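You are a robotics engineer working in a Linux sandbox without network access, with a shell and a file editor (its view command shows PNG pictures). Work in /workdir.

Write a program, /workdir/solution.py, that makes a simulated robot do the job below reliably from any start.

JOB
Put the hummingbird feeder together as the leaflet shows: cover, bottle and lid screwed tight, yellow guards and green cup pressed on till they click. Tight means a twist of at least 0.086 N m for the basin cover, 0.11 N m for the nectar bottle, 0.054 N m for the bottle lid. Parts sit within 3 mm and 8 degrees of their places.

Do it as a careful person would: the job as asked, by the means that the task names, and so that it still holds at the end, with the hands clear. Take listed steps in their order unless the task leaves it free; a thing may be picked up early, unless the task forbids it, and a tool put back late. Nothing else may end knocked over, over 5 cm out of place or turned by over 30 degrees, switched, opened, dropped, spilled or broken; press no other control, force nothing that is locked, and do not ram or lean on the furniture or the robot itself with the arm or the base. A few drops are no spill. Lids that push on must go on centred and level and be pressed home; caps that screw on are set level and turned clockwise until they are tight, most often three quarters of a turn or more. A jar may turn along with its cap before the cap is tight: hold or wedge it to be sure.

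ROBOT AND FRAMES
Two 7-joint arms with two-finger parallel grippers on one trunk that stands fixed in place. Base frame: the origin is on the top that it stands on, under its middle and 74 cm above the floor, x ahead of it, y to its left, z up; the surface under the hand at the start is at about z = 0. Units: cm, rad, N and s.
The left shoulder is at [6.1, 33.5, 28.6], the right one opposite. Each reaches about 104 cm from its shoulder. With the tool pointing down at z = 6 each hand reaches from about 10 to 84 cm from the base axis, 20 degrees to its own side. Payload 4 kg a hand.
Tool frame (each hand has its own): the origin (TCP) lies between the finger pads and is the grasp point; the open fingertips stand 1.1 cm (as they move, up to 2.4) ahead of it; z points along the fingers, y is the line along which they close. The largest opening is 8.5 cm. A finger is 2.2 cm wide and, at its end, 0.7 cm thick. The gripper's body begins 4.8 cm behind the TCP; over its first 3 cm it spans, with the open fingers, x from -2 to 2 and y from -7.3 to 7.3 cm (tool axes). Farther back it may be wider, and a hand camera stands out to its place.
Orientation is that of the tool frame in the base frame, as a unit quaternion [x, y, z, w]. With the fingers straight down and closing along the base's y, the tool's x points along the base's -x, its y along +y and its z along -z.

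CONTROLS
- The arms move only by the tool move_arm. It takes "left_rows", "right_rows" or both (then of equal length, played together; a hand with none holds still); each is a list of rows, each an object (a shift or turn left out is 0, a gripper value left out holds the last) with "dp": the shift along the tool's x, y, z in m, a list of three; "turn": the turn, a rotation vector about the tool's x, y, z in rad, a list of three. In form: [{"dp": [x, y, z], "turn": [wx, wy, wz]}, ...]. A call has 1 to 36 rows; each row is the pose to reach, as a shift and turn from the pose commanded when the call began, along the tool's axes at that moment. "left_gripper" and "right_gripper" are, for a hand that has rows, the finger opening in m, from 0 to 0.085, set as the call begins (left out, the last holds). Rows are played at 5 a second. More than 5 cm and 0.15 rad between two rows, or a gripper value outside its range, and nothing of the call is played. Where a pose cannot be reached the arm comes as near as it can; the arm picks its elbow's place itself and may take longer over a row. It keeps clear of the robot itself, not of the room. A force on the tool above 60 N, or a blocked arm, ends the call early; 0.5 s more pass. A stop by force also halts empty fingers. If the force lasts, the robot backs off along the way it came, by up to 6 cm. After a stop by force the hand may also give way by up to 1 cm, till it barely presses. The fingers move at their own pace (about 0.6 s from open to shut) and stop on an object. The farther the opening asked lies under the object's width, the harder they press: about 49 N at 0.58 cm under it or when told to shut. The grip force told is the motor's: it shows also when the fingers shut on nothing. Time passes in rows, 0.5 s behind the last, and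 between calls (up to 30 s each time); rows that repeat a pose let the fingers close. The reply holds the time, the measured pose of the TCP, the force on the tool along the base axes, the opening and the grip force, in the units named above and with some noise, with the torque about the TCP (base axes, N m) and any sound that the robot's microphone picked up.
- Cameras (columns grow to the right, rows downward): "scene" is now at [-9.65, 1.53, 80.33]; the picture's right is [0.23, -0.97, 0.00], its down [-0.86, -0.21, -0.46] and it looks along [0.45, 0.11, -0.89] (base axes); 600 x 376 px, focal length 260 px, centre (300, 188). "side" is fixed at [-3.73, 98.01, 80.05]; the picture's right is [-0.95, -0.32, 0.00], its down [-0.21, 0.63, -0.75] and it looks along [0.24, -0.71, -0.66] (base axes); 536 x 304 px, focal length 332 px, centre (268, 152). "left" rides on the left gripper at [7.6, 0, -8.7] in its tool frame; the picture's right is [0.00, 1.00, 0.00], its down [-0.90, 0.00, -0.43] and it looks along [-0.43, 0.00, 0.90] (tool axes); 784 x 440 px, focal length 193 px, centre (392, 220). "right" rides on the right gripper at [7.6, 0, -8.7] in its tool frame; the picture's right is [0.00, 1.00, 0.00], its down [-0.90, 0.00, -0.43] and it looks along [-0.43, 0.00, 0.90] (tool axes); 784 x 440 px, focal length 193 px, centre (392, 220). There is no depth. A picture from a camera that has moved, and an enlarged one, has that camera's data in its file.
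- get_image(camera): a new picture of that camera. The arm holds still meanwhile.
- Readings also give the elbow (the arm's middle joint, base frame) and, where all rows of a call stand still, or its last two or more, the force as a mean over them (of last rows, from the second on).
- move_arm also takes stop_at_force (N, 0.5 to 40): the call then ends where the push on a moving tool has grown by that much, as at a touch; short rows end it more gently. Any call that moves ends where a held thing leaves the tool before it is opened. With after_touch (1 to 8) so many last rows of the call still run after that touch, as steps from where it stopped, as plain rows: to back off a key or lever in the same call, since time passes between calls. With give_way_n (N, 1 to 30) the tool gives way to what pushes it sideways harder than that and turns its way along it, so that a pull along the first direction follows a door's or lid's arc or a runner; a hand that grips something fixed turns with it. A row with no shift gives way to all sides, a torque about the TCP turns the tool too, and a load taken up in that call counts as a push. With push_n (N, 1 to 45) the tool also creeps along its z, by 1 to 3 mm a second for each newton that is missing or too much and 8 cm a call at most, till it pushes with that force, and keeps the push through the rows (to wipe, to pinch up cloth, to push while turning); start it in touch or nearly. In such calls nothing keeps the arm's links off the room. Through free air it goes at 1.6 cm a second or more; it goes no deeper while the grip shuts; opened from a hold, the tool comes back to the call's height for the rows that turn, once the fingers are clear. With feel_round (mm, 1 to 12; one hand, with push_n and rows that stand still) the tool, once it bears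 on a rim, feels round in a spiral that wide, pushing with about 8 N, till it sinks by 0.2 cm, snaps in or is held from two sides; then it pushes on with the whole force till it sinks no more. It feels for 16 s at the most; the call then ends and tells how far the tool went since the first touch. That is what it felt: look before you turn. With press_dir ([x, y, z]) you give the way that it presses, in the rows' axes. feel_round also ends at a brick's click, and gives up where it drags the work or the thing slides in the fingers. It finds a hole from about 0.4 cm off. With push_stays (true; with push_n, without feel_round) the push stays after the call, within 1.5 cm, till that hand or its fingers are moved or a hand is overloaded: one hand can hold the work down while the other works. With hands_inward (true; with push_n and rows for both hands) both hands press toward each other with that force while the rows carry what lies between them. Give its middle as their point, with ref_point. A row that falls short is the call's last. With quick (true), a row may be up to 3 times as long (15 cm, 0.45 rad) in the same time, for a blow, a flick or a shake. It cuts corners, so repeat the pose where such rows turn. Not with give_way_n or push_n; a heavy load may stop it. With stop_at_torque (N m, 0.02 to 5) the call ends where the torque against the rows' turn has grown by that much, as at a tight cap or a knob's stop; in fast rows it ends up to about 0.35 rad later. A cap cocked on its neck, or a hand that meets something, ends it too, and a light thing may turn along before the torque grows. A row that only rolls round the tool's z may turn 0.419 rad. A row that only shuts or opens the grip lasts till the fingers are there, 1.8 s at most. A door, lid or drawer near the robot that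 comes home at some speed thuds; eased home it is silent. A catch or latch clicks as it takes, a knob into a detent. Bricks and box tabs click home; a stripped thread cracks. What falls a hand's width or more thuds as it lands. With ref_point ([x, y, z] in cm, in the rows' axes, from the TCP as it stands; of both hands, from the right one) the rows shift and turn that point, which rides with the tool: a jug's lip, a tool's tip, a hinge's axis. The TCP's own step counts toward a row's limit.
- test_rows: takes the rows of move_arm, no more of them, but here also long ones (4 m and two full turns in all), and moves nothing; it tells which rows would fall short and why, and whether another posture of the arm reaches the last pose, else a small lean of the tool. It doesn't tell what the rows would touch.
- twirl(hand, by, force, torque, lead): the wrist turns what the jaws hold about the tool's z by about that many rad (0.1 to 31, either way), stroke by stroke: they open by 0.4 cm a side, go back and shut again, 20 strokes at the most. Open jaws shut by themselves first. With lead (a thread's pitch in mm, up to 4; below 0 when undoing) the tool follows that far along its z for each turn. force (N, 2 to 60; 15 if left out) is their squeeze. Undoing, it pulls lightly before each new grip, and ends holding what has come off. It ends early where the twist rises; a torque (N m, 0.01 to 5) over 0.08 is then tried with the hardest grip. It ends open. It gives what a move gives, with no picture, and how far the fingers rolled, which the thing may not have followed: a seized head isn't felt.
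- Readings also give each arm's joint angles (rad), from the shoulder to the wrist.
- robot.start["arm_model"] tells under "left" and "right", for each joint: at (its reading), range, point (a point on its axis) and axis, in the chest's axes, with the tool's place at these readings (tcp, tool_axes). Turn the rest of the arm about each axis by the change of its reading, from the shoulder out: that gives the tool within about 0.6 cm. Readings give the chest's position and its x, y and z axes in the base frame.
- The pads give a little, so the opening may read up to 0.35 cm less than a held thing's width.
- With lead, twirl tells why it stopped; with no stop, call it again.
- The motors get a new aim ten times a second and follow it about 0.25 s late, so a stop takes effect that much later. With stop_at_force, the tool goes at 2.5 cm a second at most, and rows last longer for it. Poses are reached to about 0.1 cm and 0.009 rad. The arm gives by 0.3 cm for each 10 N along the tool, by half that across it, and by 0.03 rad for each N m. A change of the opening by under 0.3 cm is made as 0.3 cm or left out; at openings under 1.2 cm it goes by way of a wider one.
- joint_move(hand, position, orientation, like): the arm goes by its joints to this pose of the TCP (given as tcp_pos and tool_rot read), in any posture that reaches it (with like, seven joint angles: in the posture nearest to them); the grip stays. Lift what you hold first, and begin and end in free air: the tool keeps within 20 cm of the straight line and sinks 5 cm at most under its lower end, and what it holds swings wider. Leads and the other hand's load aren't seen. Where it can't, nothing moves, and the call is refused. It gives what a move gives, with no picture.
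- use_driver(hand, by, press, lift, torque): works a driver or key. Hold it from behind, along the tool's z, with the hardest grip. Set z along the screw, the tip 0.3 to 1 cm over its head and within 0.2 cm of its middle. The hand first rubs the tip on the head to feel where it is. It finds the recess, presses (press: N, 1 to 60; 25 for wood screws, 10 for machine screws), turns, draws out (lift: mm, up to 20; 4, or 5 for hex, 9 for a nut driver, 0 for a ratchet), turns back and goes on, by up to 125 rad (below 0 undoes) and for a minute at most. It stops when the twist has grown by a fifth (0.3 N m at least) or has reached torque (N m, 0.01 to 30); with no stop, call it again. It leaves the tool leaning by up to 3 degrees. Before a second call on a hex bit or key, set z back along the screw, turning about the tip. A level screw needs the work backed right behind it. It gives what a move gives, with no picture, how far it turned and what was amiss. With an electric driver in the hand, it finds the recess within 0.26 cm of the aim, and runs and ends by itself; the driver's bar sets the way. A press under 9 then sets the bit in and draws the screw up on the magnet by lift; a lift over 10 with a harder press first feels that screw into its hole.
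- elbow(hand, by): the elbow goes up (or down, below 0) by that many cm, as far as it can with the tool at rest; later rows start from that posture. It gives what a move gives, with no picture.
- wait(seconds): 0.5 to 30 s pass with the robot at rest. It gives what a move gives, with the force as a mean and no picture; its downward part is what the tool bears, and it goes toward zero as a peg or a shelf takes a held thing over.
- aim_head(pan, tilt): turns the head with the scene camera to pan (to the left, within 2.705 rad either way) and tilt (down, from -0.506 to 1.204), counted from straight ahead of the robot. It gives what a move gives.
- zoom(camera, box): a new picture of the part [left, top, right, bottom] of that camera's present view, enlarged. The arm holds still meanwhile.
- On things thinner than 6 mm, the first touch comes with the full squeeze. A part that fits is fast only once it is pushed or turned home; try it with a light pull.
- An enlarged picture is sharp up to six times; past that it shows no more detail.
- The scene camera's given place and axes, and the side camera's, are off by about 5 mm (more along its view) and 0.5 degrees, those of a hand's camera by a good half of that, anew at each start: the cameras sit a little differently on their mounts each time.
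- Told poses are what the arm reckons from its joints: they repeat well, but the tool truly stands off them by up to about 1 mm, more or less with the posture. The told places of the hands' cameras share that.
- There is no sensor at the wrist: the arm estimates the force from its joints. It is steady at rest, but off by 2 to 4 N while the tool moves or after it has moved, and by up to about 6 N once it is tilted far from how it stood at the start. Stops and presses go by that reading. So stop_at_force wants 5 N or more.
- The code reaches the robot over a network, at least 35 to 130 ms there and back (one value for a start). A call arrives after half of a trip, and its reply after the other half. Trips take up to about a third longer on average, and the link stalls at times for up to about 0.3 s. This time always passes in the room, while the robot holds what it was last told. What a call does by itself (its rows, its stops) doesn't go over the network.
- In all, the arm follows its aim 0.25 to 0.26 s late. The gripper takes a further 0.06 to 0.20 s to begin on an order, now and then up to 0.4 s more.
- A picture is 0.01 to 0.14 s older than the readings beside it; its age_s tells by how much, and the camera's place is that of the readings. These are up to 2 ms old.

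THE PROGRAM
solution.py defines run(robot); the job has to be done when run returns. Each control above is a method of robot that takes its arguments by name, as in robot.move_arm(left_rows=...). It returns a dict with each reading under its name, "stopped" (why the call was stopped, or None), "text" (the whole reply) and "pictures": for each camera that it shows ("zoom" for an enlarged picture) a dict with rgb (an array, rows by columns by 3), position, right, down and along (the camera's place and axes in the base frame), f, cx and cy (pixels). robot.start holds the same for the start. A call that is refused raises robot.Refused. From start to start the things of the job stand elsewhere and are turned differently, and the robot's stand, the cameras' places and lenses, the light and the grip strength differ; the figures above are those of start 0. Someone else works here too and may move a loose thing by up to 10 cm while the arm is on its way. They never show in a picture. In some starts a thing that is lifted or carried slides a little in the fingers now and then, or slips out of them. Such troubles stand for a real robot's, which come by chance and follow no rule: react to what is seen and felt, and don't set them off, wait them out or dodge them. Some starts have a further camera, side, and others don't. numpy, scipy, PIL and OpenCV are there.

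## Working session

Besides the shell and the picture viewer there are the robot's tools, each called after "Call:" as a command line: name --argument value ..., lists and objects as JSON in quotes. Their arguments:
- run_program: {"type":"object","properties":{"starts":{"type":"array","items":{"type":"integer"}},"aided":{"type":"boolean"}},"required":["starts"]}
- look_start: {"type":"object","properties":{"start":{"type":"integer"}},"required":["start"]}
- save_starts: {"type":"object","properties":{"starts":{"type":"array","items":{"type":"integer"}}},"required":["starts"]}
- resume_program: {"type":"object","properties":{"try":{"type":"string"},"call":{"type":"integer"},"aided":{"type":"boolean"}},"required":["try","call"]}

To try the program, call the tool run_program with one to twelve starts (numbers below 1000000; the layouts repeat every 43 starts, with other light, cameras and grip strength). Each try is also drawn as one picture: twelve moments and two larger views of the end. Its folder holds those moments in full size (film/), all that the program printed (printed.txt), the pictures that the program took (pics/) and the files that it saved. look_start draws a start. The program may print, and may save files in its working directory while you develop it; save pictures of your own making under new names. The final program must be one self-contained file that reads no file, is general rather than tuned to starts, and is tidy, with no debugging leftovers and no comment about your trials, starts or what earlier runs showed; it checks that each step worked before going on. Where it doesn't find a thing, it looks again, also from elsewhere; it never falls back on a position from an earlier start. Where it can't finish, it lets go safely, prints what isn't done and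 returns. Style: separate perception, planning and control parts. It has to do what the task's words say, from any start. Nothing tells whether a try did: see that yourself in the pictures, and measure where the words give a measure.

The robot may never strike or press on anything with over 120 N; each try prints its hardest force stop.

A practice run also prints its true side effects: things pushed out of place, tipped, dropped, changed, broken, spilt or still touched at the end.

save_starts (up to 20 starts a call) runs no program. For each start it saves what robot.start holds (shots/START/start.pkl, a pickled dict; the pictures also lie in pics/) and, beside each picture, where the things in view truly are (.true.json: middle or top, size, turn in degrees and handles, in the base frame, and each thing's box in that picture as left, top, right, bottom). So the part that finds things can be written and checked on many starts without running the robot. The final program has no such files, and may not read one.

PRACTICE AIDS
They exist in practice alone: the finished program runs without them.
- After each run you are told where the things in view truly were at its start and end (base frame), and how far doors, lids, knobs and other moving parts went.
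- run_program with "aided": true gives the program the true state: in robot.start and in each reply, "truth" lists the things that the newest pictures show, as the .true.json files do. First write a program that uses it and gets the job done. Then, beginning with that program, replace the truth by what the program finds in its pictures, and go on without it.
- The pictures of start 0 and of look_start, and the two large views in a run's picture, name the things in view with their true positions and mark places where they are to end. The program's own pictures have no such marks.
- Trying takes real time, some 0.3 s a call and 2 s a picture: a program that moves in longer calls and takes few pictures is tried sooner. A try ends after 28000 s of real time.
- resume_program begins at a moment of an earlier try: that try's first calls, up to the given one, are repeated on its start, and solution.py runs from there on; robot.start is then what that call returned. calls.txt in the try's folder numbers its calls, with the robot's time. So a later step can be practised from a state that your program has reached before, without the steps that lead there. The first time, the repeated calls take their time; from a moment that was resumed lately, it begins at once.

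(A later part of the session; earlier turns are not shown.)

```bash
cd /workdir && cat src/35_scene.py; cat dev/log.py; cat dev/e_seal.py
```

```text
# ======================================================================================
# Perception: what lies where on the table
# ======================================================================================

FAIR_SCORE, GOOD_SCORE, SURE_SCORE = 0.45, 0.62, 0.75
ARM_REACH, WALL_GAP = 112.0, 1.5


class Scene:
    """The things found so far. Those in mounted make up the feeder, basin first."""

    def __init__(self, shoulders):
        self.shoulders = shoulders
        self.things, self.mounted = [], []
        self.held = None
        self.leaflet, self.table = None, None
        self.refuted = []

    def loose(self, kind):
        return [t for t in self.things if t.kind is kind and t not in self.mounted and t is not self.held]

    def fitted(self, kind):
        return [t for t in self.mounted if t.kind is kind]

    def missing(self):
        return [kind for kind in KINDS if sum(t.kind is kind for t in self.things) < kind.count]

    def obstacles(self):
        return [t for t in self.things if t is not self.held]

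    def refute(self, thing):
        """Forgets a thing; the like of it will need more proof at that place."""
        self.things.remove(thing)
        self.refuted.append(thing)

    def find_furniture(self, views):
        """Finds the leaflet and the table, and tells whether it did."""
        if self.leaflet is None:
            self.leaflet = find_leaflet(views, ARM_REACH)
        if self.leaflet is not None:
            for view in views:
                self.hide_leaflet(view)
            self.table = find_table(views, self.leaflet)
        return self.table is not None

    def outside(self, points):
        """How far points lie beyond the table's edges, seen from above."""
        return (np.abs(apply(inverse(self.table), points)[..., :2]) - TABLE_HALVES).max(axis=-1)

    def wall_distance(self, points):
        """A wall may rise just behind each edge of the table but the one that the leaflet faces."""
        if self.table is None:
            return np.full(points.shape[:-1], np.inf)
        x, y, _ = np.moveaxis(apply(inverse(self.table), points), -1, 0)
        return np.minimum(TABLE_HALVES[0] - x, TABLE_HALVES[1] - np.abs(y)) + WALL_GAP

    def leaflet_distance(self, points):
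        if self.leaflet is None:
            return np.full(points.shape[:-1], np.inf)
        x, y, z = np.moveaxis(apply(inverse(self.leaflet), points), -1, 0)
        slope = unit(LEAFLET_RISE)
        profile = np.max([z * slope[0] - x * slope[2], z - LEAFLET_RISE[2], x - LEAFLET_DEPTH], axis=0)
        beside = np.abs(y) - LEAFLET_HALF_WIDTH
        return np.hypot(np.maximum(profile, 0), np.maximum(beside, 0)) + np.minimum(np.maximum(profile, beside), 0)

    def hide_leaflet(self, view):
        if self.leaflet is not None:
            view.hide([np.vstack([LEAFLET_FACE, LEAFLET_FOOT])], self.leaflet, 0.015)

    def update(self, view, middle, radius, wanted=None):
        """Refits the loose things within a circle, and seeks those that are missing or have been moved;
        the wanted one even if little of its place shows. Returns the things that the view bears out."""
        view = view.without(self.mounted + [self.held] * bool(self.held), 0.015)
        borne_out, doubted = self.refit(view, middle, radius, wanted)
        return borne_out + self.seek(view, middle, radius + 8, doubted)

    def refit(self, view, middle, radius, wanted=None):
        """Refits the things that rest within a circle. Returns those borne out and those in doubt."""
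        borne_out, doubted = [], []
        for thing in [t for kind in KINDS for t in self.loose(kind) if norm((t.middle - middle)[:2]) < radius]:
            if thing.astray:
                continue
            again = fit_resting(view, thing.kind, thing.pose, 0.6)
            if thing is wanted and again.score < SURE_SCORE:
                again = best_of([again, fit_resting(view, thing.kind, thing.pose, 2.0)])
            alone = all(t.kind is not thing.kind or t.floor_distance(again.middle) > 0 for t in borne_out)
            if alone and again.score > (GOOD_SCORE if thing is wanted else SURE_SCORE):
                thing.pose = again.pose
                borne_out.append(thing)
            elif thing is wanted or view.share_seen(thing) > 0.8:
                doubted.append(thing)
        return borne_out, doubted

    def seek(self, view, middle, radius, doubted):
        """Seeks missing things, and doubted ones anew, within a circle. Returns those that it finds."""
        finds = []
        for kind in KINDS:
            if kind not in self.missing() and all(t.kind is not kind for t in doubted):
                continue
            for found in detect(view, kind, middle, radius, lambda spots: self.vacant(kind, spots, doubted)):
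                former = min((t for t in doubted if t.kind is kind), default=None,
                             key=lambda t: norm(t.middle - found.middle))
                near = former and norm(former.middle - found.middle) < 3
                if found.score < (GOOD_SCORE if near else SURE_SCORE):
                    continue
                if not self.vacant(kind, found.middle[None], doubted)[0]:
                    continue
                if near or former and kind not in self.missing():
                    doubted.remove(former)
                    former.move_to(found.pose)
                    former.examined = False
                    finds.append(former)
                elif kind in self.missing():
                    self.things.append(found)
                    finds.append(found)
        return finds

    def survey(self, fresh, older):
        """Takes stock of the loose things anew, the large ones first. What was known and what the fresh
        views suggest is weighed in all views, and the guesses best borne out are kept."""
        known = [t for kind in KINDS for t in self.loose(kind)]
        self.things = [t for t in self.things if t not in known]
        for kinds in [KINDS[:3]] + [(kind,) for kind in KINDS[3:]]:
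            if not set(kinds) & set(self.missing()):
                continue
            in_the_way = [t for t in self.things if (t.kind, *kinds) != (BLOCK, SEAL)]
            views = [view.without(in_the_way, 0.004) for view in fresh + older]
            guesses = []
            for kind in [kind for kind in kinds if kind in self.missing()]:
                guesses += [(t, 0.3) for t in known if t.kind is kind]
                for view in views[:len(fresh)]:
                    found = detect(view, kind, self.table[:3, 3], norm(TABLE_HALVES), lambda s: self.vacant(kind, s))
                    guesses += [(t, 0.0) for t in found if t.score > GOOD_SCORE]
            things = [weigh(views, guess) for guess, _ in guesses]
            for thing, (_, credit) in zip(things, guesses):
                thing.score += credit - 0.6 * sum(t.kind is thing.kind and norm(t.middle - thing.middle) < 2
                                                  for t in self.refuted)
            for thing in sorted(things, key=lambda t: -t.score):
                if thing.score > 0.2 and thing.kind in self.missing() and self.vacant(thing.kind, thing.middle[None], (), 1)[0]:
                    self.things.append(thing)

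    def likely_spots(self, views, kind, middle, radius):
        """Where two views from above suggest that a part of the kind has fallen; best first."""
        for view in views:
            self.refit(view.without(self.mounted, 0.015), middle, radius)
        views = [view.without(self.alike(kind), 0.006) for view in views]
        top = max([1.5] + [t.place[2] + t.kind.height for t in self.mounted if t.kind.radius > 6])
        heights = np.arange(0.3, top + kind.blob[0] + 0.5, 0.4)
        spots = spot_raised_blobs(views, kind, middle, radius, heights)
        return spots[self.outside(spots) < 0]

    def examine(self, views, kind, spot):
        """The part of the kind that two close views show near a spot, lying any way."""
        views = [view.without(self.alike(kind), 0.006).without(self.things, 0.004, spot[2] + 0.5) for view in views]
        found = fit_astray(views, kind, spot)
        found.come_to_rest()
        return found

    def alike(self, kind):
        return [t for t in self.things if t.kind.colour == kind.colour]

    def vacant(self, kind, spots, doubted=(), margin=0.0):
        """Whether a part of the kind could lie at the spots, by a margin away from the like of it."""
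        free = (self.outside(spots) < 0) & (self.leaflet_distance(spots) > 0)
        for other in self.obstacles():
            if other not in doubted and {kind, other.kind} != {SEAL, BLOCK}:
                free &= other.floor_distance(spots) > margin * (other.kind is kind)
        if kind is SEAL:
            blocks = [norm((spots - block.place)[:, :2]) < 2.5 for block in self.loose(BLOCK)]
            free &= np.any(blocks, axis=0) == (spots[:, 2] > 1)
        return free

    @property
    def site(self):
        """The feeder's middle, on the table's level."""
        return self.mounted[0].place * (1, 1, 0)

    @property
    def tower(self):
        """The parts that stand on the cover's neck and hide it."""
        return [t for t in self.mounted if t.kind in (BOTTLE, LID, MOAT)]

    def add_to_feeder(self, thing):
        seat = min(self.seats(thing.kind), key=lambda place: norm(place - thing.place))
        thing.pose = standing(seat, yaw_of(thing.pose), thing.kind.seat)
        self.mounted.append(thing)

    def ports(self):
        """The places of the four ports, on the table's level."""
        yaw = yaw_of(self.fitted(COVER)[0].pose)
        return [self.site + PORT_RADIUS * heading(yaw + i * np.pi / 2) for i in range(4)]

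    def pegs(self):
        return [Thing(PEG, standing(place, z=COVER.seat)) for place in self.ports()] if self.fitted(COVER) else []

    def seats(self, kind):
        """The places on the feeder, on the table's level, that still lack a part of the kind."""
        places = self.ports() if kind.count > 1 else [self.site]
        return [p for p in places if all(norm((t.place - p)[:2]) > 1 for t in self.fitted(kind))]

    def fit_seated(self, view, thing):
        """Fits a part that has just been put on, at the height of its seat."""
        seat = min(self.seats(thing.kind), key=lambda place: norm(place - thing.place))
        if thing.kind is RING:
            return self.fit_ring(view, seat)
        return fit_resting(view, thing.kind, standing(seat, yaw_of(thing.pose), thing.kind.seat), 0.5)

    def seated(self, thing):
        """Whether a thing sits in one of the places that lack it."""
        off = min(norm((thing.place - place)[:2]) for place in self.seats(thing.kind))
        return off < 0.35 and abs(thing.place[2] - thing.kind.seat) < 0.3 and tilt_of(thing.pose) < 0.12

    def feeder(self):
        """The foot of the feeder as far as it is put together, as one thing."""
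        basin = self.mounted[0]
        if self.fitted(BOTTLE):
            return Thing(CLOSED_BASIN, basin.pose)
        if not self.fitted(COVER):
            return Thing(RINGED_BASIN if self.fitted(RING) else BASIN, basin.pose)
        pose = standing(self.site, yaw_of(self.fitted(COVER)[0].pose))
        rim, neck, ports = ([piece + COVER.seat * UP for piece in pieces] for _, pieces in COVER.layers)
        layers = [("red", rim + [HUB]), ("dark", neck)]
        covered = {kind: [any(norm((t.place - place)[:2]) < 1 for t in self.fitted(kind)) for place in self.ports()]
                   for kind in (FLOWER, GUARD)}
        pegs = [np.maximum(port, (-np.inf, -np.inf, GUARD.seat * flower))
                for port, flower, guard in zip(ports, covered[FLOWER], covered[GUARD]) if not guard]
        guards = repeated(GUARD.pieces[0] + (PORT_RADIUS, 0, GUARD.seat), 4)
        guards = [piece for piece, there in zip(guards, covered[GUARD]) if there]
        layers += [layer for layer in (("shade", pegs), ("yellow", guards)) if layer[1]]
        return Thing(Kind("feeder", layers, COVER.solids, CLOSED_BASIN.blob, period=COVER.period), pose)

    def track_feeder(self, view, turned=False):
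        """Refits the feeder, or seeks it if it has been moved or turned. Tells whether it was found."""
        feeder = self.feeder()
        found = None if turned else fit_resting(view, feeder.kind, feeder.pose, 0.5)
        if turned or found.score < GOOD_SCORE:
            others = [fit_any_turn(view, feeder.kind, feeder.place, 0, 0, yaw_of(feeder.pose))] + [found] * (not turned)
            if others[0].score < GOOD_SCORE:
                others += detect(view, feeder.kind, feeder.place, 14, lambda s: self.outside(s) < 0, yaw_of(feeder.pose))
            found = best_of(others)
        if found.score < FAIR_SCORE:
            return False
        before = feeder.pose
        feeder.move_to(found.pose)
        self.carry_feeder(feeder.pose @ inverse(before))
        return True

    def track_top(self, view):
        """Refits the feeder by its topmost part, the bottle or the lid. Tells whether that shows."""
        top = self.mounted[-1]
        found = fit_resting(view, BOTTLE_MOUTH if top.kind is BOTTLE else top.kind, top.pose, 0.6)
        if found.score > FAIR_SCORE:
            self.carry_feeder(shift(*found.place - top.place))
        return found.score > FAIR_SCORE

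    def carry_feeder(self, motion):
        for thing in self.mounted:
            thing.pose = motion @ thing.pose

    def fit_ring(self, view, place):
        others = [t for t in self.mounted if t.kind not in (BASIN, RING, FLOWER, GUARD)]
        return fit_any_turn(view.without(others + [Thing(BASIN, self.mounted[0].pose)], 0.004), RING, place, 0, RING.seat)

    def track_ring(self, view):
        """Refits the perch ring round the basin. Tells by how much it has turned, or None if it doesn't show."""
        ring = self.fitted(RING)[0]
        found = self.fit_ring(view, ring.place)
        if found.score < 0.3:
            return None
        before = yaw_of(ring.pose)
        ring.move_to(found.pose)
        return wrap(yaw_of(ring.pose) - before)


# ---- dev logging (not part of the final program) ----
import time as _time, functools as _ft, traceback as _tb
np.set_printoptions(precision=2, suppress=True, linewidth=200)
_L = {'link': None, 'n': 0, 'depth': 0, 'inupd': 0}
def _say(*a):
    l = _L['link']
    print('%4d %6.1f' % (_L['n'], l.readings['t'] if l else 0), ' ' * _L['depth'], *a, flush=True)
def _truth(name, near):
    c = [t for t in _L['link'].readings.get('truth', []) if t['name'] == name]
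    if not c: return ''
    t = min(c, key=lambda t: norm(np.array(t['centre'][:2]) - near[:2]))
    return 'TRUE %s y%s t%s z%s' % (t['centre'][:2], t['yaw'], t['tilt'], t['foot_top_z'])
def _th(t): return '%s %s z%.2f y%.0f t%.1f s%.2f %s' % (t.kind.name.split()[-1], t.middle[:2], t.place[2], np.degrees(yaw_of(t.pose)), np.degrees(tilt_of(t.pose)), t.score, _truth(t.kind.name, t.middle))
def _fmt(v):
    if isinstance(v, Thing): return _th(v)
    if isinstance(v, Kind): return v.name
    if isinstance(v, Move): return 'Move(%s c%.1f lean%.0f goal %s)' % (v.hand, v.cost, np.degrees(lean_of(v.grasp)), None if v.goal is None else v.goal[:3, 3])
    if isinstance(v, np.ndarray) and v.shape == (4, 4): return 'P(%s y%.0f)' % (v[:3, 3], np.degrees(yaw_of(v)))
    if isinstance(v, (list, tuple)) and v and isinstance(v[0], Thing): return '\n        '.join([''] + [_th(t) for t in v])
    if isinstance(v, (View, Arm)) or callable(v): return ''
    if isinstance(v, np.ndarray) and v.ndim == 2: return str(v[:4].round(1).tolist())
    if isinstance(v, float): return '%.2f' % v
    return str(v)
def _wrap(owner, name, pre=True, post=True, extra=None):
    f = getattr(owner, name) if owner else globals()[name]
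    @_ft.wraps(f)
    def g(*a, **k):
        args = a[1:] if owner else a
        if pre: _say('>', name, *[_fmt(v) for v in args]); _L['depth'] += 1
        t0 = _time.process_time()
        if name == 'update': _L['inupd'] = 1
        if name.startswith('track'): _L['best'] = 0
        try: r = f(*a, **k)
        except Trouble as e:
            if not getattr(e, 'said', 0): _say('!! TROUBLE', name, e); e.said = 1; _L.setdefault('troubles', []).append('%d %s' % (_L['n'], e))
            raise
        finally:
            if pre: _L['depth'] -= 1
            if name == 'update': _L['inupd'] = 0
        if name == 'fit_resting': _L['best'] = max(_L.get('best', 0), r.score)
        if post and not (name == 'seek' and (not r or _L['inupd'])): _say('<', name, _fmt(r), extra(a, r) if extra else '', '(%.1fs cpu)' % (_time.process_time() - t0) if _time.process_time() - t0 > 1 else '')
        return r
    setattr(owner, name, g) if owner else globals().__setitem__(name, g)
_call = Link.call
def _lcall(self, control, **k):
    _L['link'] = self; _L['n'] += 1
    try: r = _call(self, control, **k)
    except Trouble as e: _say('REFUSED', e); raise
    for h in HANDS:
        if h + '_rows' in k or (control == 'joint_move' and k['hand'] == h):
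            o = {a.replace(h + '_', ''): round(b, 4) for a, b in k.items() if a not in (h + '_rows', 'position', 'orientation', 'like', 'hand')}
            skip = ('t:', 'left_', 'right_', 'chest', 'head', 'left joints allow', 'right joints allow')
            s = ' | '.join(l for l in r['text'].split('\n') if l and not l.startswith(skip))
            _say('  .', h[0], 'J' if control == 'joint_move' else '%dr' % len(k[h + '_rows']), o or '', r[h + '_tcp_pos'], 'F', r[h + '_ft_force'], 'Tz', r[h + '_torque'][2], 'w', r[h + '_grip_width'], 'g', r[h + '_grasp_force'], 'q3,7', r[h + '_joint angles'][2], r[h + '_joint angles'][6], s[:170])
    return r
Link.call = _lcall
for _n in ('mount', 'fetch', 'set_down', 'empty_hand', 'search', 'visit', 'close_on', 'insert', 'press_home', 'screw_home', 'sight_feeder', 'confirm'): _wrap(Assembler, _n, post=False)
_wrap(Assembler, 'track_down', extra=lambda a, r: _th(a[1])); _wrap(Scene, 'likely_spots', pre=False, extra=lambda a, r: ''); _wrap(Scene, 'examine', pre=False); _wrap(Scene, 'fit_seated', pre=False); _wrap(None, 'lies_as_thought', pre=False)
_wrap(Assembler, 'inspect', extra=lambda a, r: _th(a[1]))
_wrap(Assembler, 'line_up')
_wrap(Scene, 'seek', pre=False)
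_wrap(Scene, 'update', pre=False, extra=lambda a, r: 'missing %s' % [k.name for k in a[0].missing()])
_wrap(Scene, 'track_feeder', pre=False, extra=lambda a, r: _th((a[0].fitted(COVER) or a[0].mounted)[0]) + ' best %.2f' % _L['best'])
_wrap(Scene, 'track_top', pre=False, extra=lambda a, r: _th(a[0].mounted[-1]) + ' best %.2f' % _L['best'])
_wrap(None, 'fit_resting', pre=False, post=False)
_wrap(Scene, 'track_ring', pre=False, extra=lambda a, r: _th(a[0].fitted(RING)[0]) + ' best %.2f' % _L['best'])
_wrap(Planner, 'next_move', pre=False); _wrap(Planner, 'clear_basin', pre=False)
_wrap(None, 'fit_held', pre=False, extra=lambda a, r: 'in tool %s was %s rot %s' % ((inverse(a[2]) @ r.pose)[:3, 3], inverse(a[3])[:3, 3], np.degrees(rotation_vector(inverse(a[2]) @ r.pose @ a[3]))))
_wrap(None, 'fit_pads', pre=False); _wrap(None, 'find_leaflet', pre=False); _wrap(None, 'find_table', pre=False); _wrap(Scene, 'survey', pre=False, extra=lambda a, r: ' '.join('%s%s%.1f' % (t.kind.name.split()[-1][:4], t.middle[:2].round(), t.score) for t in a[0].things if t not in a[0].mounted) + ' missing %s' % [k.name for k in a[0].missing()])
import pickle as _pk
_L['zooms'] = 0; _L['views'] = 0
_zoom = Eyes.zoom
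def _lzoom(self, *a): _L['zooms'] += 1; return _zoom(self, *a)
Eyes.zoom = _lzoom
_view_of = Eyes.view_of
def _lview(self, camera, picture):
    v = _view_of(self, camera, picture); sc = self.scene; A = _L['asm']
    if not _L['link']: return v
    d = dict(n=_L['n'], camera=camera, last_zoom=_L['zooms'], shape=v.clear.shape, place=v.place, axes=v.axes, focal=v.focal, centre=v.centre,
             clear=cv2.imencode('.png', v.clear)[1], rgb=cv2.imencode('.png', np.uint8(np.clip(picture['rgb'], 0, 255)))[1], things=[(t.kind.name, t.pose.copy(), t.score) for t in sc.things], mounted=[sc.things.index(t) for t in sc.mounted if t in sc.things],
             held=sc.things.index(sc.held) if sc.held else None, leaflet=sc.leaflet, table=sc.table, shoulders=sc.shoulders, grasp=A.grasp, mounts=self.mounts, hand=A.arm.hand,
             arms={h: (a.pose, a.joints, a.opening) for h, a in self.arms.items()}, truth=_L['link'].readings.get('truth'))
    with open('views.pkl', 'ab') as f: _pk.dump(d, f)
    return v
Eyes.view_of = _lview
_init = Assembler.__init__
def _linit(self, link):
    _L['asm'] = self; _init(self, link)
    s = dict(link.readings); s['pictures'] = {c: {**p, 'rgb': p['rgb'].shape} for c, p in s['pictures'].items()}
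    _pk.dump(s, open('start_small.pkl', 'wb'))
Assembler.__init__ = _linit
_run = run
def run(robot):
    try: _run(robot)
    except Exception: print(_tb.format_exc()[-1500:])
    print(' ' * 1500); print('TROUBLES', _L.get('troubles', [])[:12]); print('END calls', _L['n'], 't', _L['link'].readings['t'], 'mounted', len(_L['asm'].scene.mounted))

def _tr(name='seal ring'):
    return [t for t in _L['link'].readings['truth'] if t['name'] == name][0]
def _st(A):
    t, c = _tr(), _tr('basin cover'); arm = A.arm
    d = arm.pose[:3, :3].T @ np.append(np.subtract(t['centre'][:2], c['centre'][:2]), 0)
    return '[w%.2f g%.1f t%d z%.2f d%.1f,%.1f]' % (arm.opening, arm.reading('grasp_force'), min(t['tilt'], 180 - t['tilt']), np.mean(t['foot_top_z']) - 0.2, d[0], d[1])

def _put_back(A, seal, block):
    arm = A.arm
    arm.carrying = False
    arm.glide(shift(z=1.2) @ arm.pose, 0.3); arm.glide(shift(z=1.5) @ arm.pose, 0.3, opening=3.0); arm.stay(2)
    t = _tr(); pose = standing(t['centre'], yaw_of(seal.pose), np.mean(t['foot_top_z']) - 0.2)
    if pose[2, 3] < 6: raise Trouble('stayed on the neck')
    arm.glide(pointing_down(arm.pose[:3, 3], yaw_of(arm.pose)))
    t = _tr(); pose = standing(t['centre'], yaw_of(seal.pose), np.mean(t['foot_top_z']) - 0.2)
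    A.grasp = inverse(pose) @ arm.pose
    b = A.scene.loose(BLOCK)[0]
    place = b.place + RIDGE_TOP * UP if block else np.array([46., 6, 0.0])
    tool = min((over_seat(place, A.grasp, yaw_of(b.pose) + k * np.pi) for k in (0, 1)), key=lambda p: norm(arm.step_to(p)[3:]))
    tool = shift(z=finger_lift(tool, SEAL)) @ tool
    A.scene.held = None
    A.travel(shift(z=4) @ tool); arm.glide(shift(z=1) @ tool); arm.glide(shift(z=-0.05) @ tool, 0.3)
    A.scene.held = seal; A.let_go(6); seal.pose = standing(place, 0, place[2])

def _run(robot):
    A = Assembler(Link(robot))
    A.persist(A.begin); A.persist(A.place_basin)
    for kind in (RING, COVER): A.persist(A.mount, kind)
    seal = A.choose_loose(SEAL); res = []
    for trial in range(22):
        try:
            res.append('%d ' % trial)
            A.empty_hand()
            if seal not in A.scene.things: A.scene.things.append(seal); A.track_down(seal)
            if norm((seal.middle - A.scene.site)[:2]) < 1.3:
                if tilt_of(seal.pose) < 0.1:
                    res[-1] += 'seated'; arm = A.arm
                    tool = pointing_down(seal.place * (1, 1, 0) + (3.85 + tip_reach(4)) * UP, yaw_of(arm.pose))
                    A.travel(shift(z=4) @ tool); arm.glide(shift(z=1) @ tool); arm.feel_to(tool); arm.stay(5, opening=3.8); A.scene.held = seal; A.grasp = inverse(seal.pose) @ tool
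                    arm.glide(shift(z=2.5) @ tool, 0.3); res[-1] += _st(A); arm.glide(shift(z=2.5, x=12) @ tool, 0.5); A.let_go(4); A.track_down(seal); continue
                res[-1] += 'LEVEL' + _st(A); A.level_seal(seal); res[-1] += _st(A)
            else:
                res[-1] += 'from z%.1f t%.0f ' % (seal.place[2], np.degrees(tilt_of(seal.pose))); A.fetch(seal); res[-1] += _st(A)[:12]
                off = (0.1 if trial % 3 else 0.0) * heading(trial * 2.4)
                A.insert(A.line_up() @ shift(*off)); res[-1] += ' off%s' % off[:2] + _st(A)
            t = _tr()['tilt']
            if min(t, 180 - t) > 12: A.let_go(4); A.track_down(seal)
            else: _put_back(A, seal, trial % 3 == 0)
        except Trouble as e:
            res[-1] += ' trouble %s' % e
    _L['troubles'] = []; print('RESULTS\n' + '\n'.join(res)); print(' ' * 1500)
```

```bash
cd /workdir && grep -n -A4 '^SEAL = ' dev/bak/src_054/20_parts.py dev/bak/src_056pre/20_parts.py dev/bak/src_057pre/20_parts.py; diff dev/bak/src_057pre/60_job.py src/60_job.py; diff dev/bak/src_057pre/55_handler.py src/55_handler.py; cat dev/ed.py dev/build.sh dev/show.sh; ls; ls runs 2>/dev/null | tail -20
```

```text
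dev/bak/src_054/20_parts.py:104:SEAL = Kind(
dev/bak/src_054/20_parts.py-105-    "seal ring",
dev/bak/src_054/20_parts.py-106-    [("dark", hoop(1.365, 2, 0, 0.39, sides=32))],
dev/bak/src_054/20_parts.py-107-    [(0, 2, 0, 0.4)], (0.2, (1.35, 2), (2.3, 2.7)), grip=(0, 0.2, 3.1, -0.4),
dev/bak/src_054/20_parts.py-108-    seat=3.8, rests=((0.0, RIDGE_TOP), (0.0, 0.0)))
--
dev/bak/src_056pre/20_parts.py:107:SEAL = Kind(
dev/bak/src_056pre/20_parts.py-108-    "seal ring",
dev/bak/src_056pre/20_parts.py-109-    [("dark", hoop(1.365, 2, 0, 0.39, sides=32))],
dev/bak/src_056pre/20_parts.py-110-    [(0, 2, 0, 0.4)], (0.2, (1.35, 2), (2.3, 2.7)), grip=(0, 0.2, 3.1, -0.4),
dev/bak/src_056pre/20_parts.py-111-    seat=3.8, rests=((0.0, RIDGE_TOP), (0.0, 0.0)), two_sided=True)
--
dev/bak/src_057pre/20_parts.py:124:SEAL = Kind(
dev/bak/src_057pre/20_parts.py-125-    "seal ring",
dev/bak/src_057pre/20_parts.py-126-    [("dark", hoop(1.365, 2, 0, 0.39, sides=32))],
dev/bak/src_057pre/20_parts.py-127-    [(0, 2, 0, 0.4)], (0.2, (1.35, 2), (2.3, 2.7)), grip=(0, 0.2, 3.1, -0.4),
dev/bak/src_057pre/20_parts.py-128-    seat=3.8, rests=((0.0, RIDGE_TOP), (0.0, 0.0)), two_sided=True, squeeze=0.0)
99c99
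<         arm.glide(self.at_height(tool, fitting.rim + LOOK_GAP))
---
>         arm.glide(self.at_height(tool, fitting.rim + LOOK_GAP), opening=3.2 if kind is SEAL else None)
108c108,112
<         if self.underside > fitting.landing + 0.25:
---
>         high = self.underside - fitting.landing
>         if fitting.thread and 0.25 < high < 1.2:
>             # A cap that feels no way down has found it already, and has slid in the fingers.
>             self.grasp = shift(z=high) @ self.grasp
>         elif high > 0.25 and self.link.clicks == self.clicks:
123a128,141
>     def level_seal(self, seal):
>         """Takes a seal that hangs aslant on the neck by its sides, lays it level and slides it down."""
>         tool, level = self.adopt(self.planner.levelling(seal))
>         arm = self.arm
>         arm.grip(opening_for(SEAL))
>         self.travel(shift(z=4) @ tool)
>         self.confirm(seal)
>         arm.glide(shift(z=1.5) @ tool)
>         arm.feel_to(tool)
>         arm.stay(5, opening=3.4)
>         self.scene.held, self.grasp = seal, inverse(seal.pose) @ tool
>         arm.glide(level, 0.2)
>         arm.feel_to(shift(z=-0.7) @ arm.pose, 0.2, 5)
> 
196,200c214
<         push = self.planner.feeder_push(thing)
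<         if push is None:
<             raise Trouble(f"the {thing.kind.name} lies too close to the feeder")
<         hand, start = push
<         self.use(hand)
---
>         start, = self.adopt(self.planner.feeder_push(thing))
213,217c227,234
<         self.make_room(thing)
<         self.fetch(thing)
<         self.clicks = self.link.clicks
<         if not (self.insert(self.line_up()) or self.insert(self.line_up())):
<             raise Trouble(f"the {kind.name} doesn't find its way onto the feeder")
---
>         if kind is SEAL and norm((thing.middle - scene.site)[:2]) < 1.3:
>             self.level_seal(thing)
>         else:
>             self.make_room(thing)
>             self.fetch(thing)
>             self.clicks = self.link.clicks
>             if not (self.insert(self.line_up()) or self.insert(self.line_up())):
>                 raise Trouble(f"the {kind.name} doesn't find its way onto the feeder")
28a29
>             arm.bumps.append(posture)
43a45,51
>     def adopt(self, plan):
>         """Uses the hand that a plan begins with, and returns the rest of the plan."""
>         if plan is None:
>             raise Trouble("neither arm has room")
>         self.use(plan[0])
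>         return plan[1:]
> 
106,107d113
<         hand, poses = self.planner.viewpoint_pair(place, rise)
<         self.use(hand)
109c115
<         for pose in poses:
---
>         for pose in self.adopt(self.planner.viewpoint_pair(place, rise))[0]:
111,112c117,118
<             self.eyes.calibrate(hand)
<             views.append(self.eyes.look(hand, place - 1.5 * UP, radius))
---
>             self.eyes.calibrate(self.arm.hand)
>             views.append(self.eyes.look(self.arm.hand, place - 1.5 * UP, radius))
136,139c142,143
<         hand, pose = self.planner.viewpoint(thing.middle)
<         self.use(hand)
<         self.travel(pose)
<         self.eyes.calibrate(hand)
---
>         self.travel(*self.adopt(self.planner.viewpoint(thing.middle)))
>         self.eyes.calibrate(self.arm.hand)
166a171
>         self.planner.misses.append(tool)
180a186
>         self.planner.misses.pop()
def sub(f,a,b,n=1):
    f=f if '/' in f else [g for g in __import__('glob').glob('/workdir/src/%s*.py'%f)][0]
    s=open(f).read(); assert s.count(a)>=1,(f,a); assert n==0 or s.count(a)==1,('many',f,a); open(f,'w').write(s.replace(a,b))
#!/bin/bash
cd /workdir; cat src/*.py > solution.py; cp solution.py dev/sol.py
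if [ -n "$1" ]; then printf '\n\n' >> solution.py; cat "$@" >> solution.py; fi
python3 -m py_compile solution.py
#!/bin/bash
# show.sh run[_start] from to [width] : log lines of calls from..to
r=${1%_*}; s='*'; [[ $1 == *_* ]] && s=${1#*_}
f=$(ls -d /workdir/runs/$(printf %03d $r)_start$s | head -1)/printed.txt
awk -v a=$2 -v b=$3 '{ if ($1 ~ /^[0-9]+$/) n=$1; if (n>=a && n<=b && NF) print }' $f | sed -E 's/  +/ /g; s/stopped in row/stop r/; s/the commanded pose is now the measured one//; s/\(left hand\)|\(right hand\)//; s/^ ?([0-9]+) [0-9.]+ /\1 /; s/'"'"'//g; s/stop_at_force/saf/; s/stop_at_torque/sat/; s/, /,/g; s/ q3,7 [-0-9.]+ [-0-9.]+//' | cut -c1-${4:-200}
__pycache__
dev
pics
runs
shots
solution.py
src
start0
view
052_start22
052_start3
052_start34
052_start5
052_start8
053_start34
054_start1
054_start3
054_start34
054_start5
055_start1
055_start34
056_start1
056_start22
056_start34
056_start5
057_start5
058_start5
059_start5
060_start5
```

```bash
cd /workdir && cat src/30_vision.py
```

```text
# ======================================================================================
# Perception: finding parts and fitting their outlines in single pictures
# ======================================================================================

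def excess(a, b):
    return (a - b) / (a + b + 16)


# For each tone: how it follows from red, green and blue, and the step that counts as an edge.
TONES = {
    "red": (lambda r, g, b: excess(r, g), 0.14),
    "yellow": (lambda r, g, b: (np.minimum(r, g) - b) / (np.maximum(r, b) + 30), 0.13),
    "green": (lambda r, g, b: excess(2 * g, b + np.maximum(0.75 * r, b)), 0.07),
    "wood": (lambda r, g, b: excess(r, b), 0.08),
    "white": (lambda r, g, b: np.log(np.minimum(g, b) + 30), 0.12),
    "dark": (lambda r, g, b: -np.log(r + 30), 0.2),
    "pale": (lambda r, g, b: np.log(b + 30), 0.03),
    "tint": (lambda r, g, b: excess(g + b, 2 * r), 0.012),
    "gleam": (lambda r, g, b: np.log(r + 30), 0.06),
    "shade": (lambda r, g, b: np.log(r + 30), 0.04),
}
# Outlines that only the light draws: their lack proves nothing. A shade may fall either way.
LIGHT_TONES = ("gleam", "shade")


class View:
    """A picture with its camera, and with the regions in which something is known to be in the way."""

    def __init__(self, picture):
        self.rgb = cv2.GaussianBlur(np.float32(picture["rgb"]), (0, 0), 0.6)
        self.place = np.array(picture["position"], float)
        self.axes = np.column_stack([picture["right"], picture["down"], picture["along"]])
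        self.focal = picture["f"]
        self.centre = np.array([picture["cx"], picture["cy"]]) - 0.5
        self.clear = np.ones(self.rgb.shape[:2], np.uint8)
        self.tones = {}

    def moved(self, pose):
        self.place, self.axes = pose[:3, :3] @ self.place + pose[:3, 3], pose[:3, :3] @ self.axes
        return self

    def without(self, things, margin=0.0, above=-np.inf):
        """The same view with some more things in the way, as far as their pieces reach above a level."""
        other = copy(self)
        other.clear, other.tones = self.clear.copy(), dict(self.tones)
        for thing in things:
            other.hide([hull for hull in thing.kind.hulls if apply(thing.pose, hull)[:, 2].max() > above], thing.pose, margin)
        return other

    def depth(self, points):
        return (points - self.place) @ self.axes[:, 2]

    def project(self, points):
        local = (points - self.place) @ self.axes
        return self.centre + self.focal * local[..., :2] / np.maximum(local[..., 2:], 1e-3)

    def pixel_size(self, point):
        return max(self.depth(point), 1.0) / self.focal

    def sample(self, tone, pixels):
        if tone not in self.tones:
            self.tones[tone] = TONES[tone][0](*cv2.split(self.rgb))
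        return self.read(self.tones[tone], pixels, cv2.INTER_LINEAR, cv2.BORDER_REPLICATE)

    def shows(self, pixels):
        return self.read(self.clear, pixels, cv2.INTER_NEAREST, cv2.BORDER_CONSTANT) > 0

    @staticmethod
    def read(image, pixels, interpolation, border):
        grid = np.float32(np.clip(pixels, -100, 1e4)).reshape(len(pixels), -1, 2)
        if not grid.size:
            return np.zeros(pixels.shape[:-1])
        return cv2.remap(image, grid, None, interpolation, borderMode=border).reshape(pixels.shape[:-1])

    def paint(self, mask, pieces, pose):
        """Fills the silhouettes of convex pieces into a mask and returns their corners in turn."""
        rims = []
        for piece in pieces:
            points = apply(pose, piece)
            points = points[self.depth(points) > 0.5]
            if len(points) > 2:
                pixels = np.float32(self.project(points))
                order = cv2.convexHull(pixels, returnPoints=False)[:, 0]
                corners = pixels[order]
                if np.abs(corners).max() > 2 * max(mask.shape):
                    frame = np.float32([(-1, -1), (1, -1), (1, 1), (-1, 1)]) * max(mask.shape)
                    corners = cv2.intersectConvexConvex(corners, frame)[1]
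                if corners is not None:
                    cv2.fillConvexPoly(mask, np.int32(np.round(corners * 8)), 1, shift=3)
                rims.append(points[order])
        return rims

    def hide(self, pieces, pose=np.eye(4), margin=0.0):
        """Marks the pieces as being in the way, with a margin in rad around them."""
        mask = np.zeros_like(self.clear)
        self.paint(mask, pieces, pose)
        self.clear[cv2.dilate(mask, np.ones((1 + 2 * int(margin * self.focal),) * 2)) > 0] = 0

    def outline(self, pieces, pose, alike=()):
        """Points in plain view on the joint silhouette of the pieces, their outward normals in the picture,
        and the number of points on all of it. It has no edge where it meets pieces that look alike."""
        mask = np.zeros_like(self.clear)
        self.paint(mask, alike, pose)
        rims = self.paint(mask, pieces, pose)
        if not rims:
            return np.zeros((0, 3)), np.zeros((0, 2)), 100
        starts, ends = np.vstack(rims), np.vstack([np.roll(rim, -1, 0) for rim in rims])
        sides = self.project(ends) - self.project(starts)
        run = np.append(0, np.cumsum(norm(sides)))
        count = int(np.clip(run[-1], 12, 110 + 8 * len(pieces)))
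        side, part = np.divmod(np.interp((np.arange(count) + 0.5) / count * run[-1], run, np.arange(len(run))), 1)
        side = np.minimum(side.astype(int), len(sides) - 1)
        points = starts[side] + part[:, None] * (ends - starts)[side]
        normals = unit(sides[side, ::-1] * [1, -1])
        pixels = self.project(points)
        outer = self.read(mask, pixels + 1.6 * normals, cv2.INTER_NEAREST, cv2.BORDER_CONSTANT) == 0
        seen = outer & self.shows(pixels + 3 * normals) & self.shows(pixels - 3 * normals)
        return points[seen], normals[seen], max(outer.sum(), 1)

    def share_seen(self, thing):
        points, _, size = self.outline(thing.kind.pieces, thing.pose)
        return len(points) / size

    def steps(self, tone, pixels, normals, gap):
        """How sharply the tone falls along the normals, in units of the step that counts as an edge.
        Pale glass is lighter than its ground, or darker and tinted."""
        def fall(name):
            return (self.sample(name, pixels - gap * normals) - self.sample(name, pixels + gap * normals)) / TONES[name][1]

        if tone == "pale":
            return np.maximum(fall(tone), 1.2 * fall("tint") - 0.5 * fall(tone))
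        return np.abs(fall(tone)) if tone == "shade" else fall(tone)

    def edges(self, tone, points, normals, reach):
        """The offset in pixels to the best edge within reach of each point, and its strength."""
        offsets = np.linspace(-reach, reach, 25)
        spacing = offsets[1] - offsets[0]
        pixels = self.project(points)[:, None] + offsets[:, None] * normals[:, None]
        steps = self.steps(tone, pixels, normals[:, None], max(1.4, spacing)) * self.shows(pixels)
        best = np.argmax(steps * (1 - 0.6 * (offsets / reach) ** 2), axis=1)
        strength = steps[np.arange(len(best)), best]
        near = np.abs(offsets - offsets[best, None]) <= max(2.5, 1.5 * spacing)
        weights = np.maximum(steps - 0.5 * strength[:, None], 1e-6) * near
        return weights @ offsets / weights.sum(axis=1), strength


@dataclass
class Fit:
    """A fitted pose; for each layer, its tone, the number of points on its outline, the share
    of them in view, the share of those on an edge and how exactly they lie on it."""
    pose: np.ndarray
    tones: list
    sizes: np.ndarray
    seen: np.ndarray
    support: np.ndarray
    exactness: np.ndarray

    @property
    def likeness(self):
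        """A stricter score, for telling apart the ways in which a part may lie."""
        weights = np.sqrt(self.sizes) * self.seen * [tone not in LIGHT_TONES for tone in self.tones]
        return float(weights @ self.exactness / max(weights.sum(), 8))

    def score(self, enough):
        """How well the picture bears the fit out, if that share of the first outline is enough to see."""
        shown = np.minimum(1, self.seen / enough)
        weights = np.minimum(self.sizes, 100) * shown + 1e-6
        telling = [tone not in LIGHT_TONES for tone in self.tones]
        return float(shown[0] * max(np.average(self.support, weights=weights * chosen) for chosen in (telling, 1)))


def screens(view, layers, pose, pieces, tone):
    """The other pieces in front of which a layer shows no edge: those of its tone, glass that hides it,
    and all of them if it is a dark mark on an end that is turned away."""
    eye, level = apply(inverse(pose), view.place)[0], pieces[0][0, 2]
    away = tone == "dark" and unit(eye - level * UP)[2] * (1 if level else -1) < 0.25
    return [piece for other, others in layers if others is not pieces for piece in others
            if away or other == tone != "dark" or (other, tone) == ("pale", "red") and eye[2] > piece[:, 2].min()]


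def fit_outline(views, layers, pose, frame, spread, reach):
    """Moves a model until its outlines lie on the edges in one or more pictures.

    spread: how far it is expected to be off, along and about the frame's axes; 0 holds it fast.
    reach: how far from the outline an edge is sought at first.
    """
    free = np.flatnonzero(spread)
    prior = np.diag(1 / np.asarray(spread, float)[free] ** 2)
    outlines = [(view, view.pixel_size(frame[:3, 3]), *layer) for view in views for layer in layers]
    fine = max(0.13, *[2.5 * pixel for _, pixel, _, _ in outlines])
    nudges = [frame @ shift(*d[:3]) @ turn(*d[3:]) @ inverse(frame) for d in 1e-3 * np.eye(6)[free]]
    change, result = np.zeros(6), pose
    for span in [*np.geomspace(max(reach, fine), fine, 4), fine]:
        slopes, misses, weights = [], [], []
        sizes, seen, support, exactness = np.zeros((4, len(outlines)))
        for i, (view, pixel, tone, pieces) in enumerate(outlines):
            points, normals, sizes[i] = view.outline(pieces, result, screens(view, layers, result, pieces, tone))
            if not len(points):
                continue
            offsets, strength = view.edges(tone, points, normals, span / pixel)
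            off = np.where(strength > 1, np.abs(offsets) * pixel / fine, np.inf)
            seen[i], support[i], exactness[i] = len(points) / sizes[i], np.mean(off < 0.65), np.mean(np.exp(-8 * off ** 2))
            moves = [view.project(apply(nudge, points)) - view.project(points) for nudge in nudges]
            slopes.append(1e3 * pixel * np.einsum("kni,ni->nk", moves, normals))
            misses.append(offsets * pixel)
            weights.append(np.clip(strength - 0.5, 0, 1.5) * 12 / max(sizes[i], 40))
        if not slopes:
            break
        slopes, misses, weights = np.vstack(slopes), np.hstack(misses), np.hstack(weights)
        step = np.zeros(len(free))
        for scale in span * np.array([1.0, 0.5, 0.3, 0.25]):
            trust = weights / (1 + ((misses - slopes @ step) / scale) ** 2) ** 2 / (0.3 * span) ** 2
            step = np.linalg.solve(slopes.T * trust @ slopes + prior, slopes.T * trust @ misses - prior @ change[free])
        change[free] += step
        result = frame @ shift(*change[:3]) @ turn(*change[3:]) @ inverse(frame) @ pose
    return Fit(result, [tone for _, _, tone, _ in outlines], sizes, seen, support, exactness)


def outline_match(view, layers, pose, gap):
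    """A quick, tolerant measure of how well the outlines lie on edges."""
    total = 0.0
    for tone, pieces in layers:
        points, normals, _ = view.outline(pieces, pose)
        if len(points):
            steps = view.steps(tone, view.project(points), normals, max(1.5, gap / view.pixel_size(points[0])))
            total += np.tanh(steps / 3).sum() / max(len(points), 10)
    return total


def blob_response(view, kind, height, middle, radius):
    """A grid on the level at that height, and how strongly each of its points shows the kind's blob."""
    _, inner, outer = kind.blob
    tone = kind.colour
    cell = float(np.clip(outer[0] / 10, 0.2, 0.4))
    level = level_grid(np.arange(-radius - outer[1], radius + outer[1], cell), np.append(middle[:2], height))
    pixels = view.project(level)
    shown = np.float32(view.shows(pixels) & (view.depth(level) > 1))
    values = np.float32(view.sample(tone, pixels)) * shown
    span = np.arange(-np.ceil(outer[1] / cell), np.ceil(outer[1] / cell) + 1) * cell
    distance = np.hypot(*np.meshgrid(span, span))
    means, valid = [], norm(level[..., :2] - middle[:2]) <= radius
    for low, high in (inner, outer):
        kernel = np.float32((distance >= low) & (distance <= high))
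        share = cv2.filter2D(shown, -1, kernel / kernel.sum())
        means.append(cv2.filter2D(values, -1, kernel / kernel.sum()) / np.maximum(share, 0.05))
        valid &= share > 0.2
    return level, np.float32((means[0] - means[1]) * valid / TONES[tone][1])


def peaks(grid, response):
    """The points of a grid at which a response is strong and stronger than round about, best first."""
    chosen = (response > 0.7) & (response >= cv2.dilate(response, np.ones((9, 9))))
    return grid[chosen][np.argsort(-response[chosen])]


def spot_raised_blobs(views, kind, middle, radius, heights):
    """Likely places of a kind's blob at any of the heights, on which all views agree; best first."""
    grids, responses = [], []
    for height in heights:
        levels, each = zip(*[blob_response(view, kind, height, middle, radius) for view in views])
        grids.append(levels[0])
        responses.append(0.8 * np.min(each, axis=0) + 0.2 * np.max(each, axis=0))
    best = np.argmax(responses, axis=0)
    return peaks(np.take_along_axis(np.array(grids), best[None, ..., None], 0)[0], np.max(responses, axis=0))


def best_of(things):
    return max(things, key=lambda thing: thing.score)


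def fit_resting(view, kind, pose, reach, rise=0.0):
    """Fits a part that rests on a level surface; its score tells how well the picture bears it out."""
    turns = 0.3 if kind.period or tilt_of(pose) > 0.3 else 0.0
    frame = shift(*Thing(kind, pose).middle)
    fit = fit_outline([view], kind.layers, pose, frame, (5, 5, rise, 0, 0, turns), reach)
    return Thing(kind, fit.pose, fit.score(0.5))


def fit_held(view, kind, tool, grasp, opening, slide=0.06):
    """Fits a part between the fingers; grasp is the tool's pose in the part's frame, as far as known,
    and slide is how far the part may be off along the fingers."""
    layers, pose = [*kind.layers, *kind.details], tool @ inverse(grasp)
    if kind is SEAL:
        squeeze = inverse(pose) @ tool @ np.diag([1, opening / (2 * kind.radius), 1, 1]) @ inverse(tool) @ pose
        layers = [(tone, [apply(squeeze, piece) for piece in pieces]) for tone, pieces in layers]
    size = max(kind.radius, kind.height / 2)
    spread = (0.3, 0.04, slide, 0.003 * size, 0.008 * size, 0.02 * bool(kind.period))
    fit = fit_outline([view], layers, pose, tool @ shift(z=tip_reach(opening) - 0.6), spread, 0.5 + slide / 2)
    return Thing(kind, fit.pose, fit.score(0.25))


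def fit_pads(view, tool, opening):
    """How far the fingers show off the tool's pose, in the tool frame; None if they don't show clearly."""
    pose = tool
    for reach in (0.8, 0.3):
        fit = fit_outline([view], [("dark", pad_linings(opening))], pose, tool, (0.5, 0.5, 0.5, 0, 0, 0), reach)
        pose = fit.pose
    return (inverse(tool) @ pose)[:3, 3] if fit.support[0] > 0.8 else None


def fit_any_turn(view, kind, spot, tilt, height, yaw=0.0):
    """Fits a resting part that has its blob near the spot and may be turned any way from the yaw."""
    lying = tilt > 0.3
    if kind.period and not lying:
        pose = standing(spot, yaw, height)
        spot = fit_outline([view], kind.layers[:1], pose, pose, (5, 5, 0, 0, 0, 0), 0.8).pose[:3, 3]
    turns = np.arange(0, 2 * np.pi, 0.2) if lying else np.arange(0, kind.period + 0.01, 0.07) - kind.period / 2
    poses = [standing(spot, yaw + by, height) @ shift(x=-kind.blob[0] * np.sin(tilt)) @ turn(y=tilt) for by in turns]
    layers = kind.layers if lying else kind.layers[1:] or kind.layers
    matches = [outline_match(view, layers, pose, 0.5 if lying else 0.15) for pose in poses]
    poses = [poses[i] for i in np.argsort(matches)[-3 if lying else -1:]]
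    if kind is BLOCK:
        return best_of(fit_resting(view, kind, poses[0] @ turn(z=by), 0.8) for by in (0, np.pi / 2))
    return best_of(fit_resting(view, kind, pose, 0.8 if lying or not kind.period else 0.35) for pose in poses)


def detect(view, kind, middle, radius, allowed, yaw=0.0):
    """Parts of a kind that may rest within a circle, at spots that are allowed, best first."""
    found = []
    for tilt, height in kind.rests:
        for rise in (0.0, 1.5) if kind is BOTTLE and tilt else (0.0,):
            spots = peaks(*blob_response(view, kind, height + kind.blob[0] * np.cos(tilt) + rise, middle, radius))
            for spot in spots[allowed(spots)][:2 * kind.count + 2]:
                found.append(fit_any_turn(view, kind, spot, tilt, height, yaw))
    return sorted(found, key=lambda thing: -thing.score)


def attitudes(kind):
    """Rotations that point a kind's axis all ways in which it may come to lie, the closer the larger it is."""
    step = float(np.clip(1 / max(kind.radius, kind.height / 2), 0.14, 0.52))
    most = 0.6 if kind.radius > 6 else np.pi / 2 if kind.two_sided else np.pi
    return [turn(z=yaw) @ turn(y=tilt) for tilt in np.linspace(0, most, 1 + round(most / step))
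            for yaw in np.linspace(0, 2 * np.pi, max(1, round(2 * np.pi * np.sin(tilt) / step)), endpoint=False)]


def fit_astray(views, kind, spot):
    """Fits a part that has its blob near the spot and may lie any way, in views from different sides."""
    layers = [*kind.layers, *kind.details, *kind.marks]

    def best_matches(poses, gap, count):
        return sorted(poses, key=lambda pose: -sum(outline_match(view, kind.layers, pose, gap) for view in views))[:count]

    def fit(pose, reach):
        spread = (1, 1, 1, 0.5, 0.5, 0.3 * bool(kind.period))
        return fit_outline(views, layers, pose, pose @ shift(z=kind.blob[0]), spread, reach)

    size = min(kind.radius / 2, 1.2)
    poses = [shift(*spot) @ attitude @ shift(z=-kind.blob[0]) for attitude in attitudes(kind)]
    fits = sorted((fit(pose, size) for pose in best_matches(poses, size / 2, 46 if kind.radius < 1 else 12)),
                  key=lambda found: -found.likeness)[:3]
    turns = [turn(z=by) for by in np.arange(0, kind.period + 0.01, 0.07)]
    found = max((fit(best_matches([first.pose @ by for by in turns], 0.15, 1)[0], 0.3) for first in fits),
                key=lambda found: found.likeness)
    return Thing(kind, found.pose, found.likeness)


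def lies_as_thought(view, thing):
    """Whether a close view shows a thing where it is thought to be, and with the same end up."""
    kind = thing.kind
    fit = fit_outline([view], [*kind.layers, *kind.details, *kind.marks], thing.pose, thing.pose, (1, 1, 0, 0, 0, 0), 0.5)
    return norm(fit.pose[:3, 3] - thing.place) < 0.5 and fit.likeness > (0.3 if thing.examined else 0.72)


def weigh(views, guess):
    """The guess as refitted in the view that bears it out best, scored by how much all views speak for it."""
    fits = [best_of(fit_resting(view, guess.kind, guess.pose, reach) for reach in (0.8, 2.0))
            for view in views if view.share_seen(guess) > 0.5]
    best = best_of(fits) if fits else guess
    return Thing(guess.kind, best.pose, sum(max(thing.score - 0.55, -0.25) for thing in fits))


def leaflet_match(view, places, yaw):
    """How much the view shows a light rectangle with red print on it, if the leaflet stands at those places."""
    steps, margin = np.linspace(0.06, 0.94, 7), 0.035
    corner, sides = LEAFLET_FACE[0], [LEAFLET_FACE[1] - LEAFLET_FACE[0], LEAFLET_RISE]

    def pixels(spots, at):
        return view.project(at[:, None] + apply(turn(z=yaw), corner + np.array(spots) @ sides))

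    inside, outside = (pixels([spot for t in steps for spot in ((t, d), (t, 1 - d), (d, t), (1 - d, t))], places)
                       for d in (margin, -margin))
    fall = np.tanh(4 * (view.sample("white", inside) - view.sample("white", outside)))
    match = (fall * view.shows(inside) * view.shows(outside)).mean(axis=1)
    likely = np.flatnonzero(match > 0.1)
    if len(likely):
        red = view.sample("red", pixels([(u, v) for u in steps for v in steps], places[likely]))
        printed = np.mean(red > np.median(red, axis=1, keepdims=True) + 0.1, axis=1)
        match[likely] *= np.clip(printed / 0.06, 0.3, 1)
    normal = np.cross(*sides) @ turn(z=yaw)[:3, :3].T
    return match * ((places - view.place) @ normal > 0)


def find_leaflet(views, reach):
    """The pose of the leaflet that all views together bear out best, or None."""
    places = level_grid(np.arange(-reach, reach, 1.5), 0).reshape(-1, 3)
    places = places[(norm(places) < reach) & (places[:, 0] > -reach / 4)]
    yaws = np.arange(0, 2 * np.pi, np.pi / 36)
    matches = np.array([sum(leaflet_match(view, places, yaw) for view in views) for yaw in yaws])
    if matches.max() < 0.6:
        return None
    row, column = np.unravel_index(np.argmax(matches), matches.shape)
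    pose = standing(places[column], yaws[row])
    fits = [fit_outline([view], [("white", [LEAFLET_FACE])], pose, pose, (1, 1, 0, 0, 0, 0.05), 1.5) for view in views]
    return max(fits, key=lambda fit: fit.score(1)).pose


def edge_field(view, level):
    """The colour edges on a grid of points, as complex numbers whose angle is twice that of their normal."""
    pixels = view.project(level)
    tones = [cv2.GaussianBlur(gain * view.sample(tone, pixels), (0, 0), 1) for tone, gain in (("white", 1), ("wood", 5))]
    field = sum((along_x + 1j * along_y) ** 2 for along_y, along_x in map(np.gradient, tones))
    shown = cv2.erode(np.uint8(view.shows(pixels) & (view.depth(level) > 1)), np.ones((5, 5)))
    return field / (np.abs(field) + 0.02 ** 2) * shown


def find_table(views, leaflet):
    """The pose of the table under the robot and the leaflet, with edges along its rim and none inside; or None."""
    half = int(norm(TABLE_HALVES)) + 2
    level = level_grid(np.arange(-2.0 * half, 2 * half + 1), 0)
    field = sum(edge_field(view, level) for view in views)
    offsets = level[half:-half, half:-half]
    carried = np.vstack([np.zeros(3), apply(leaflet, LEAFLET_FOOT[:2])])
    best, pose = 0.4 * 4 * TABLE_HALVES.sum(), None
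    for yaw in yaw_of(leaflet) + np.radians(np.arange(-45, 45, 0.5)):
        axes = turn(z=yaw)[:3, :2]
        beyond = np.abs(offsets @ axes) - TABLE_HALVES
        rim = beyond.max(axis=-1)
        kernel = (np.maximum(1 - np.abs(rim), 0) - (np.abs(rim + 5) < 2) / 8) * np.sign(beyond @ (1, -1))
        match = cv2.filter2D(np.real(field * np.exp(-2j * yaw)), -1, kernel)[half:-half, half:-half]
        match *= np.all(np.abs((carried - offsets[..., None, :]) @ axes) < TABLE_HALVES, axis=(-1, -2))
        if match.max() > best:
            best, pose = match.max(), standing(offsets.reshape(-1, 3)[match.argmax()], yaw)
    return pose
```

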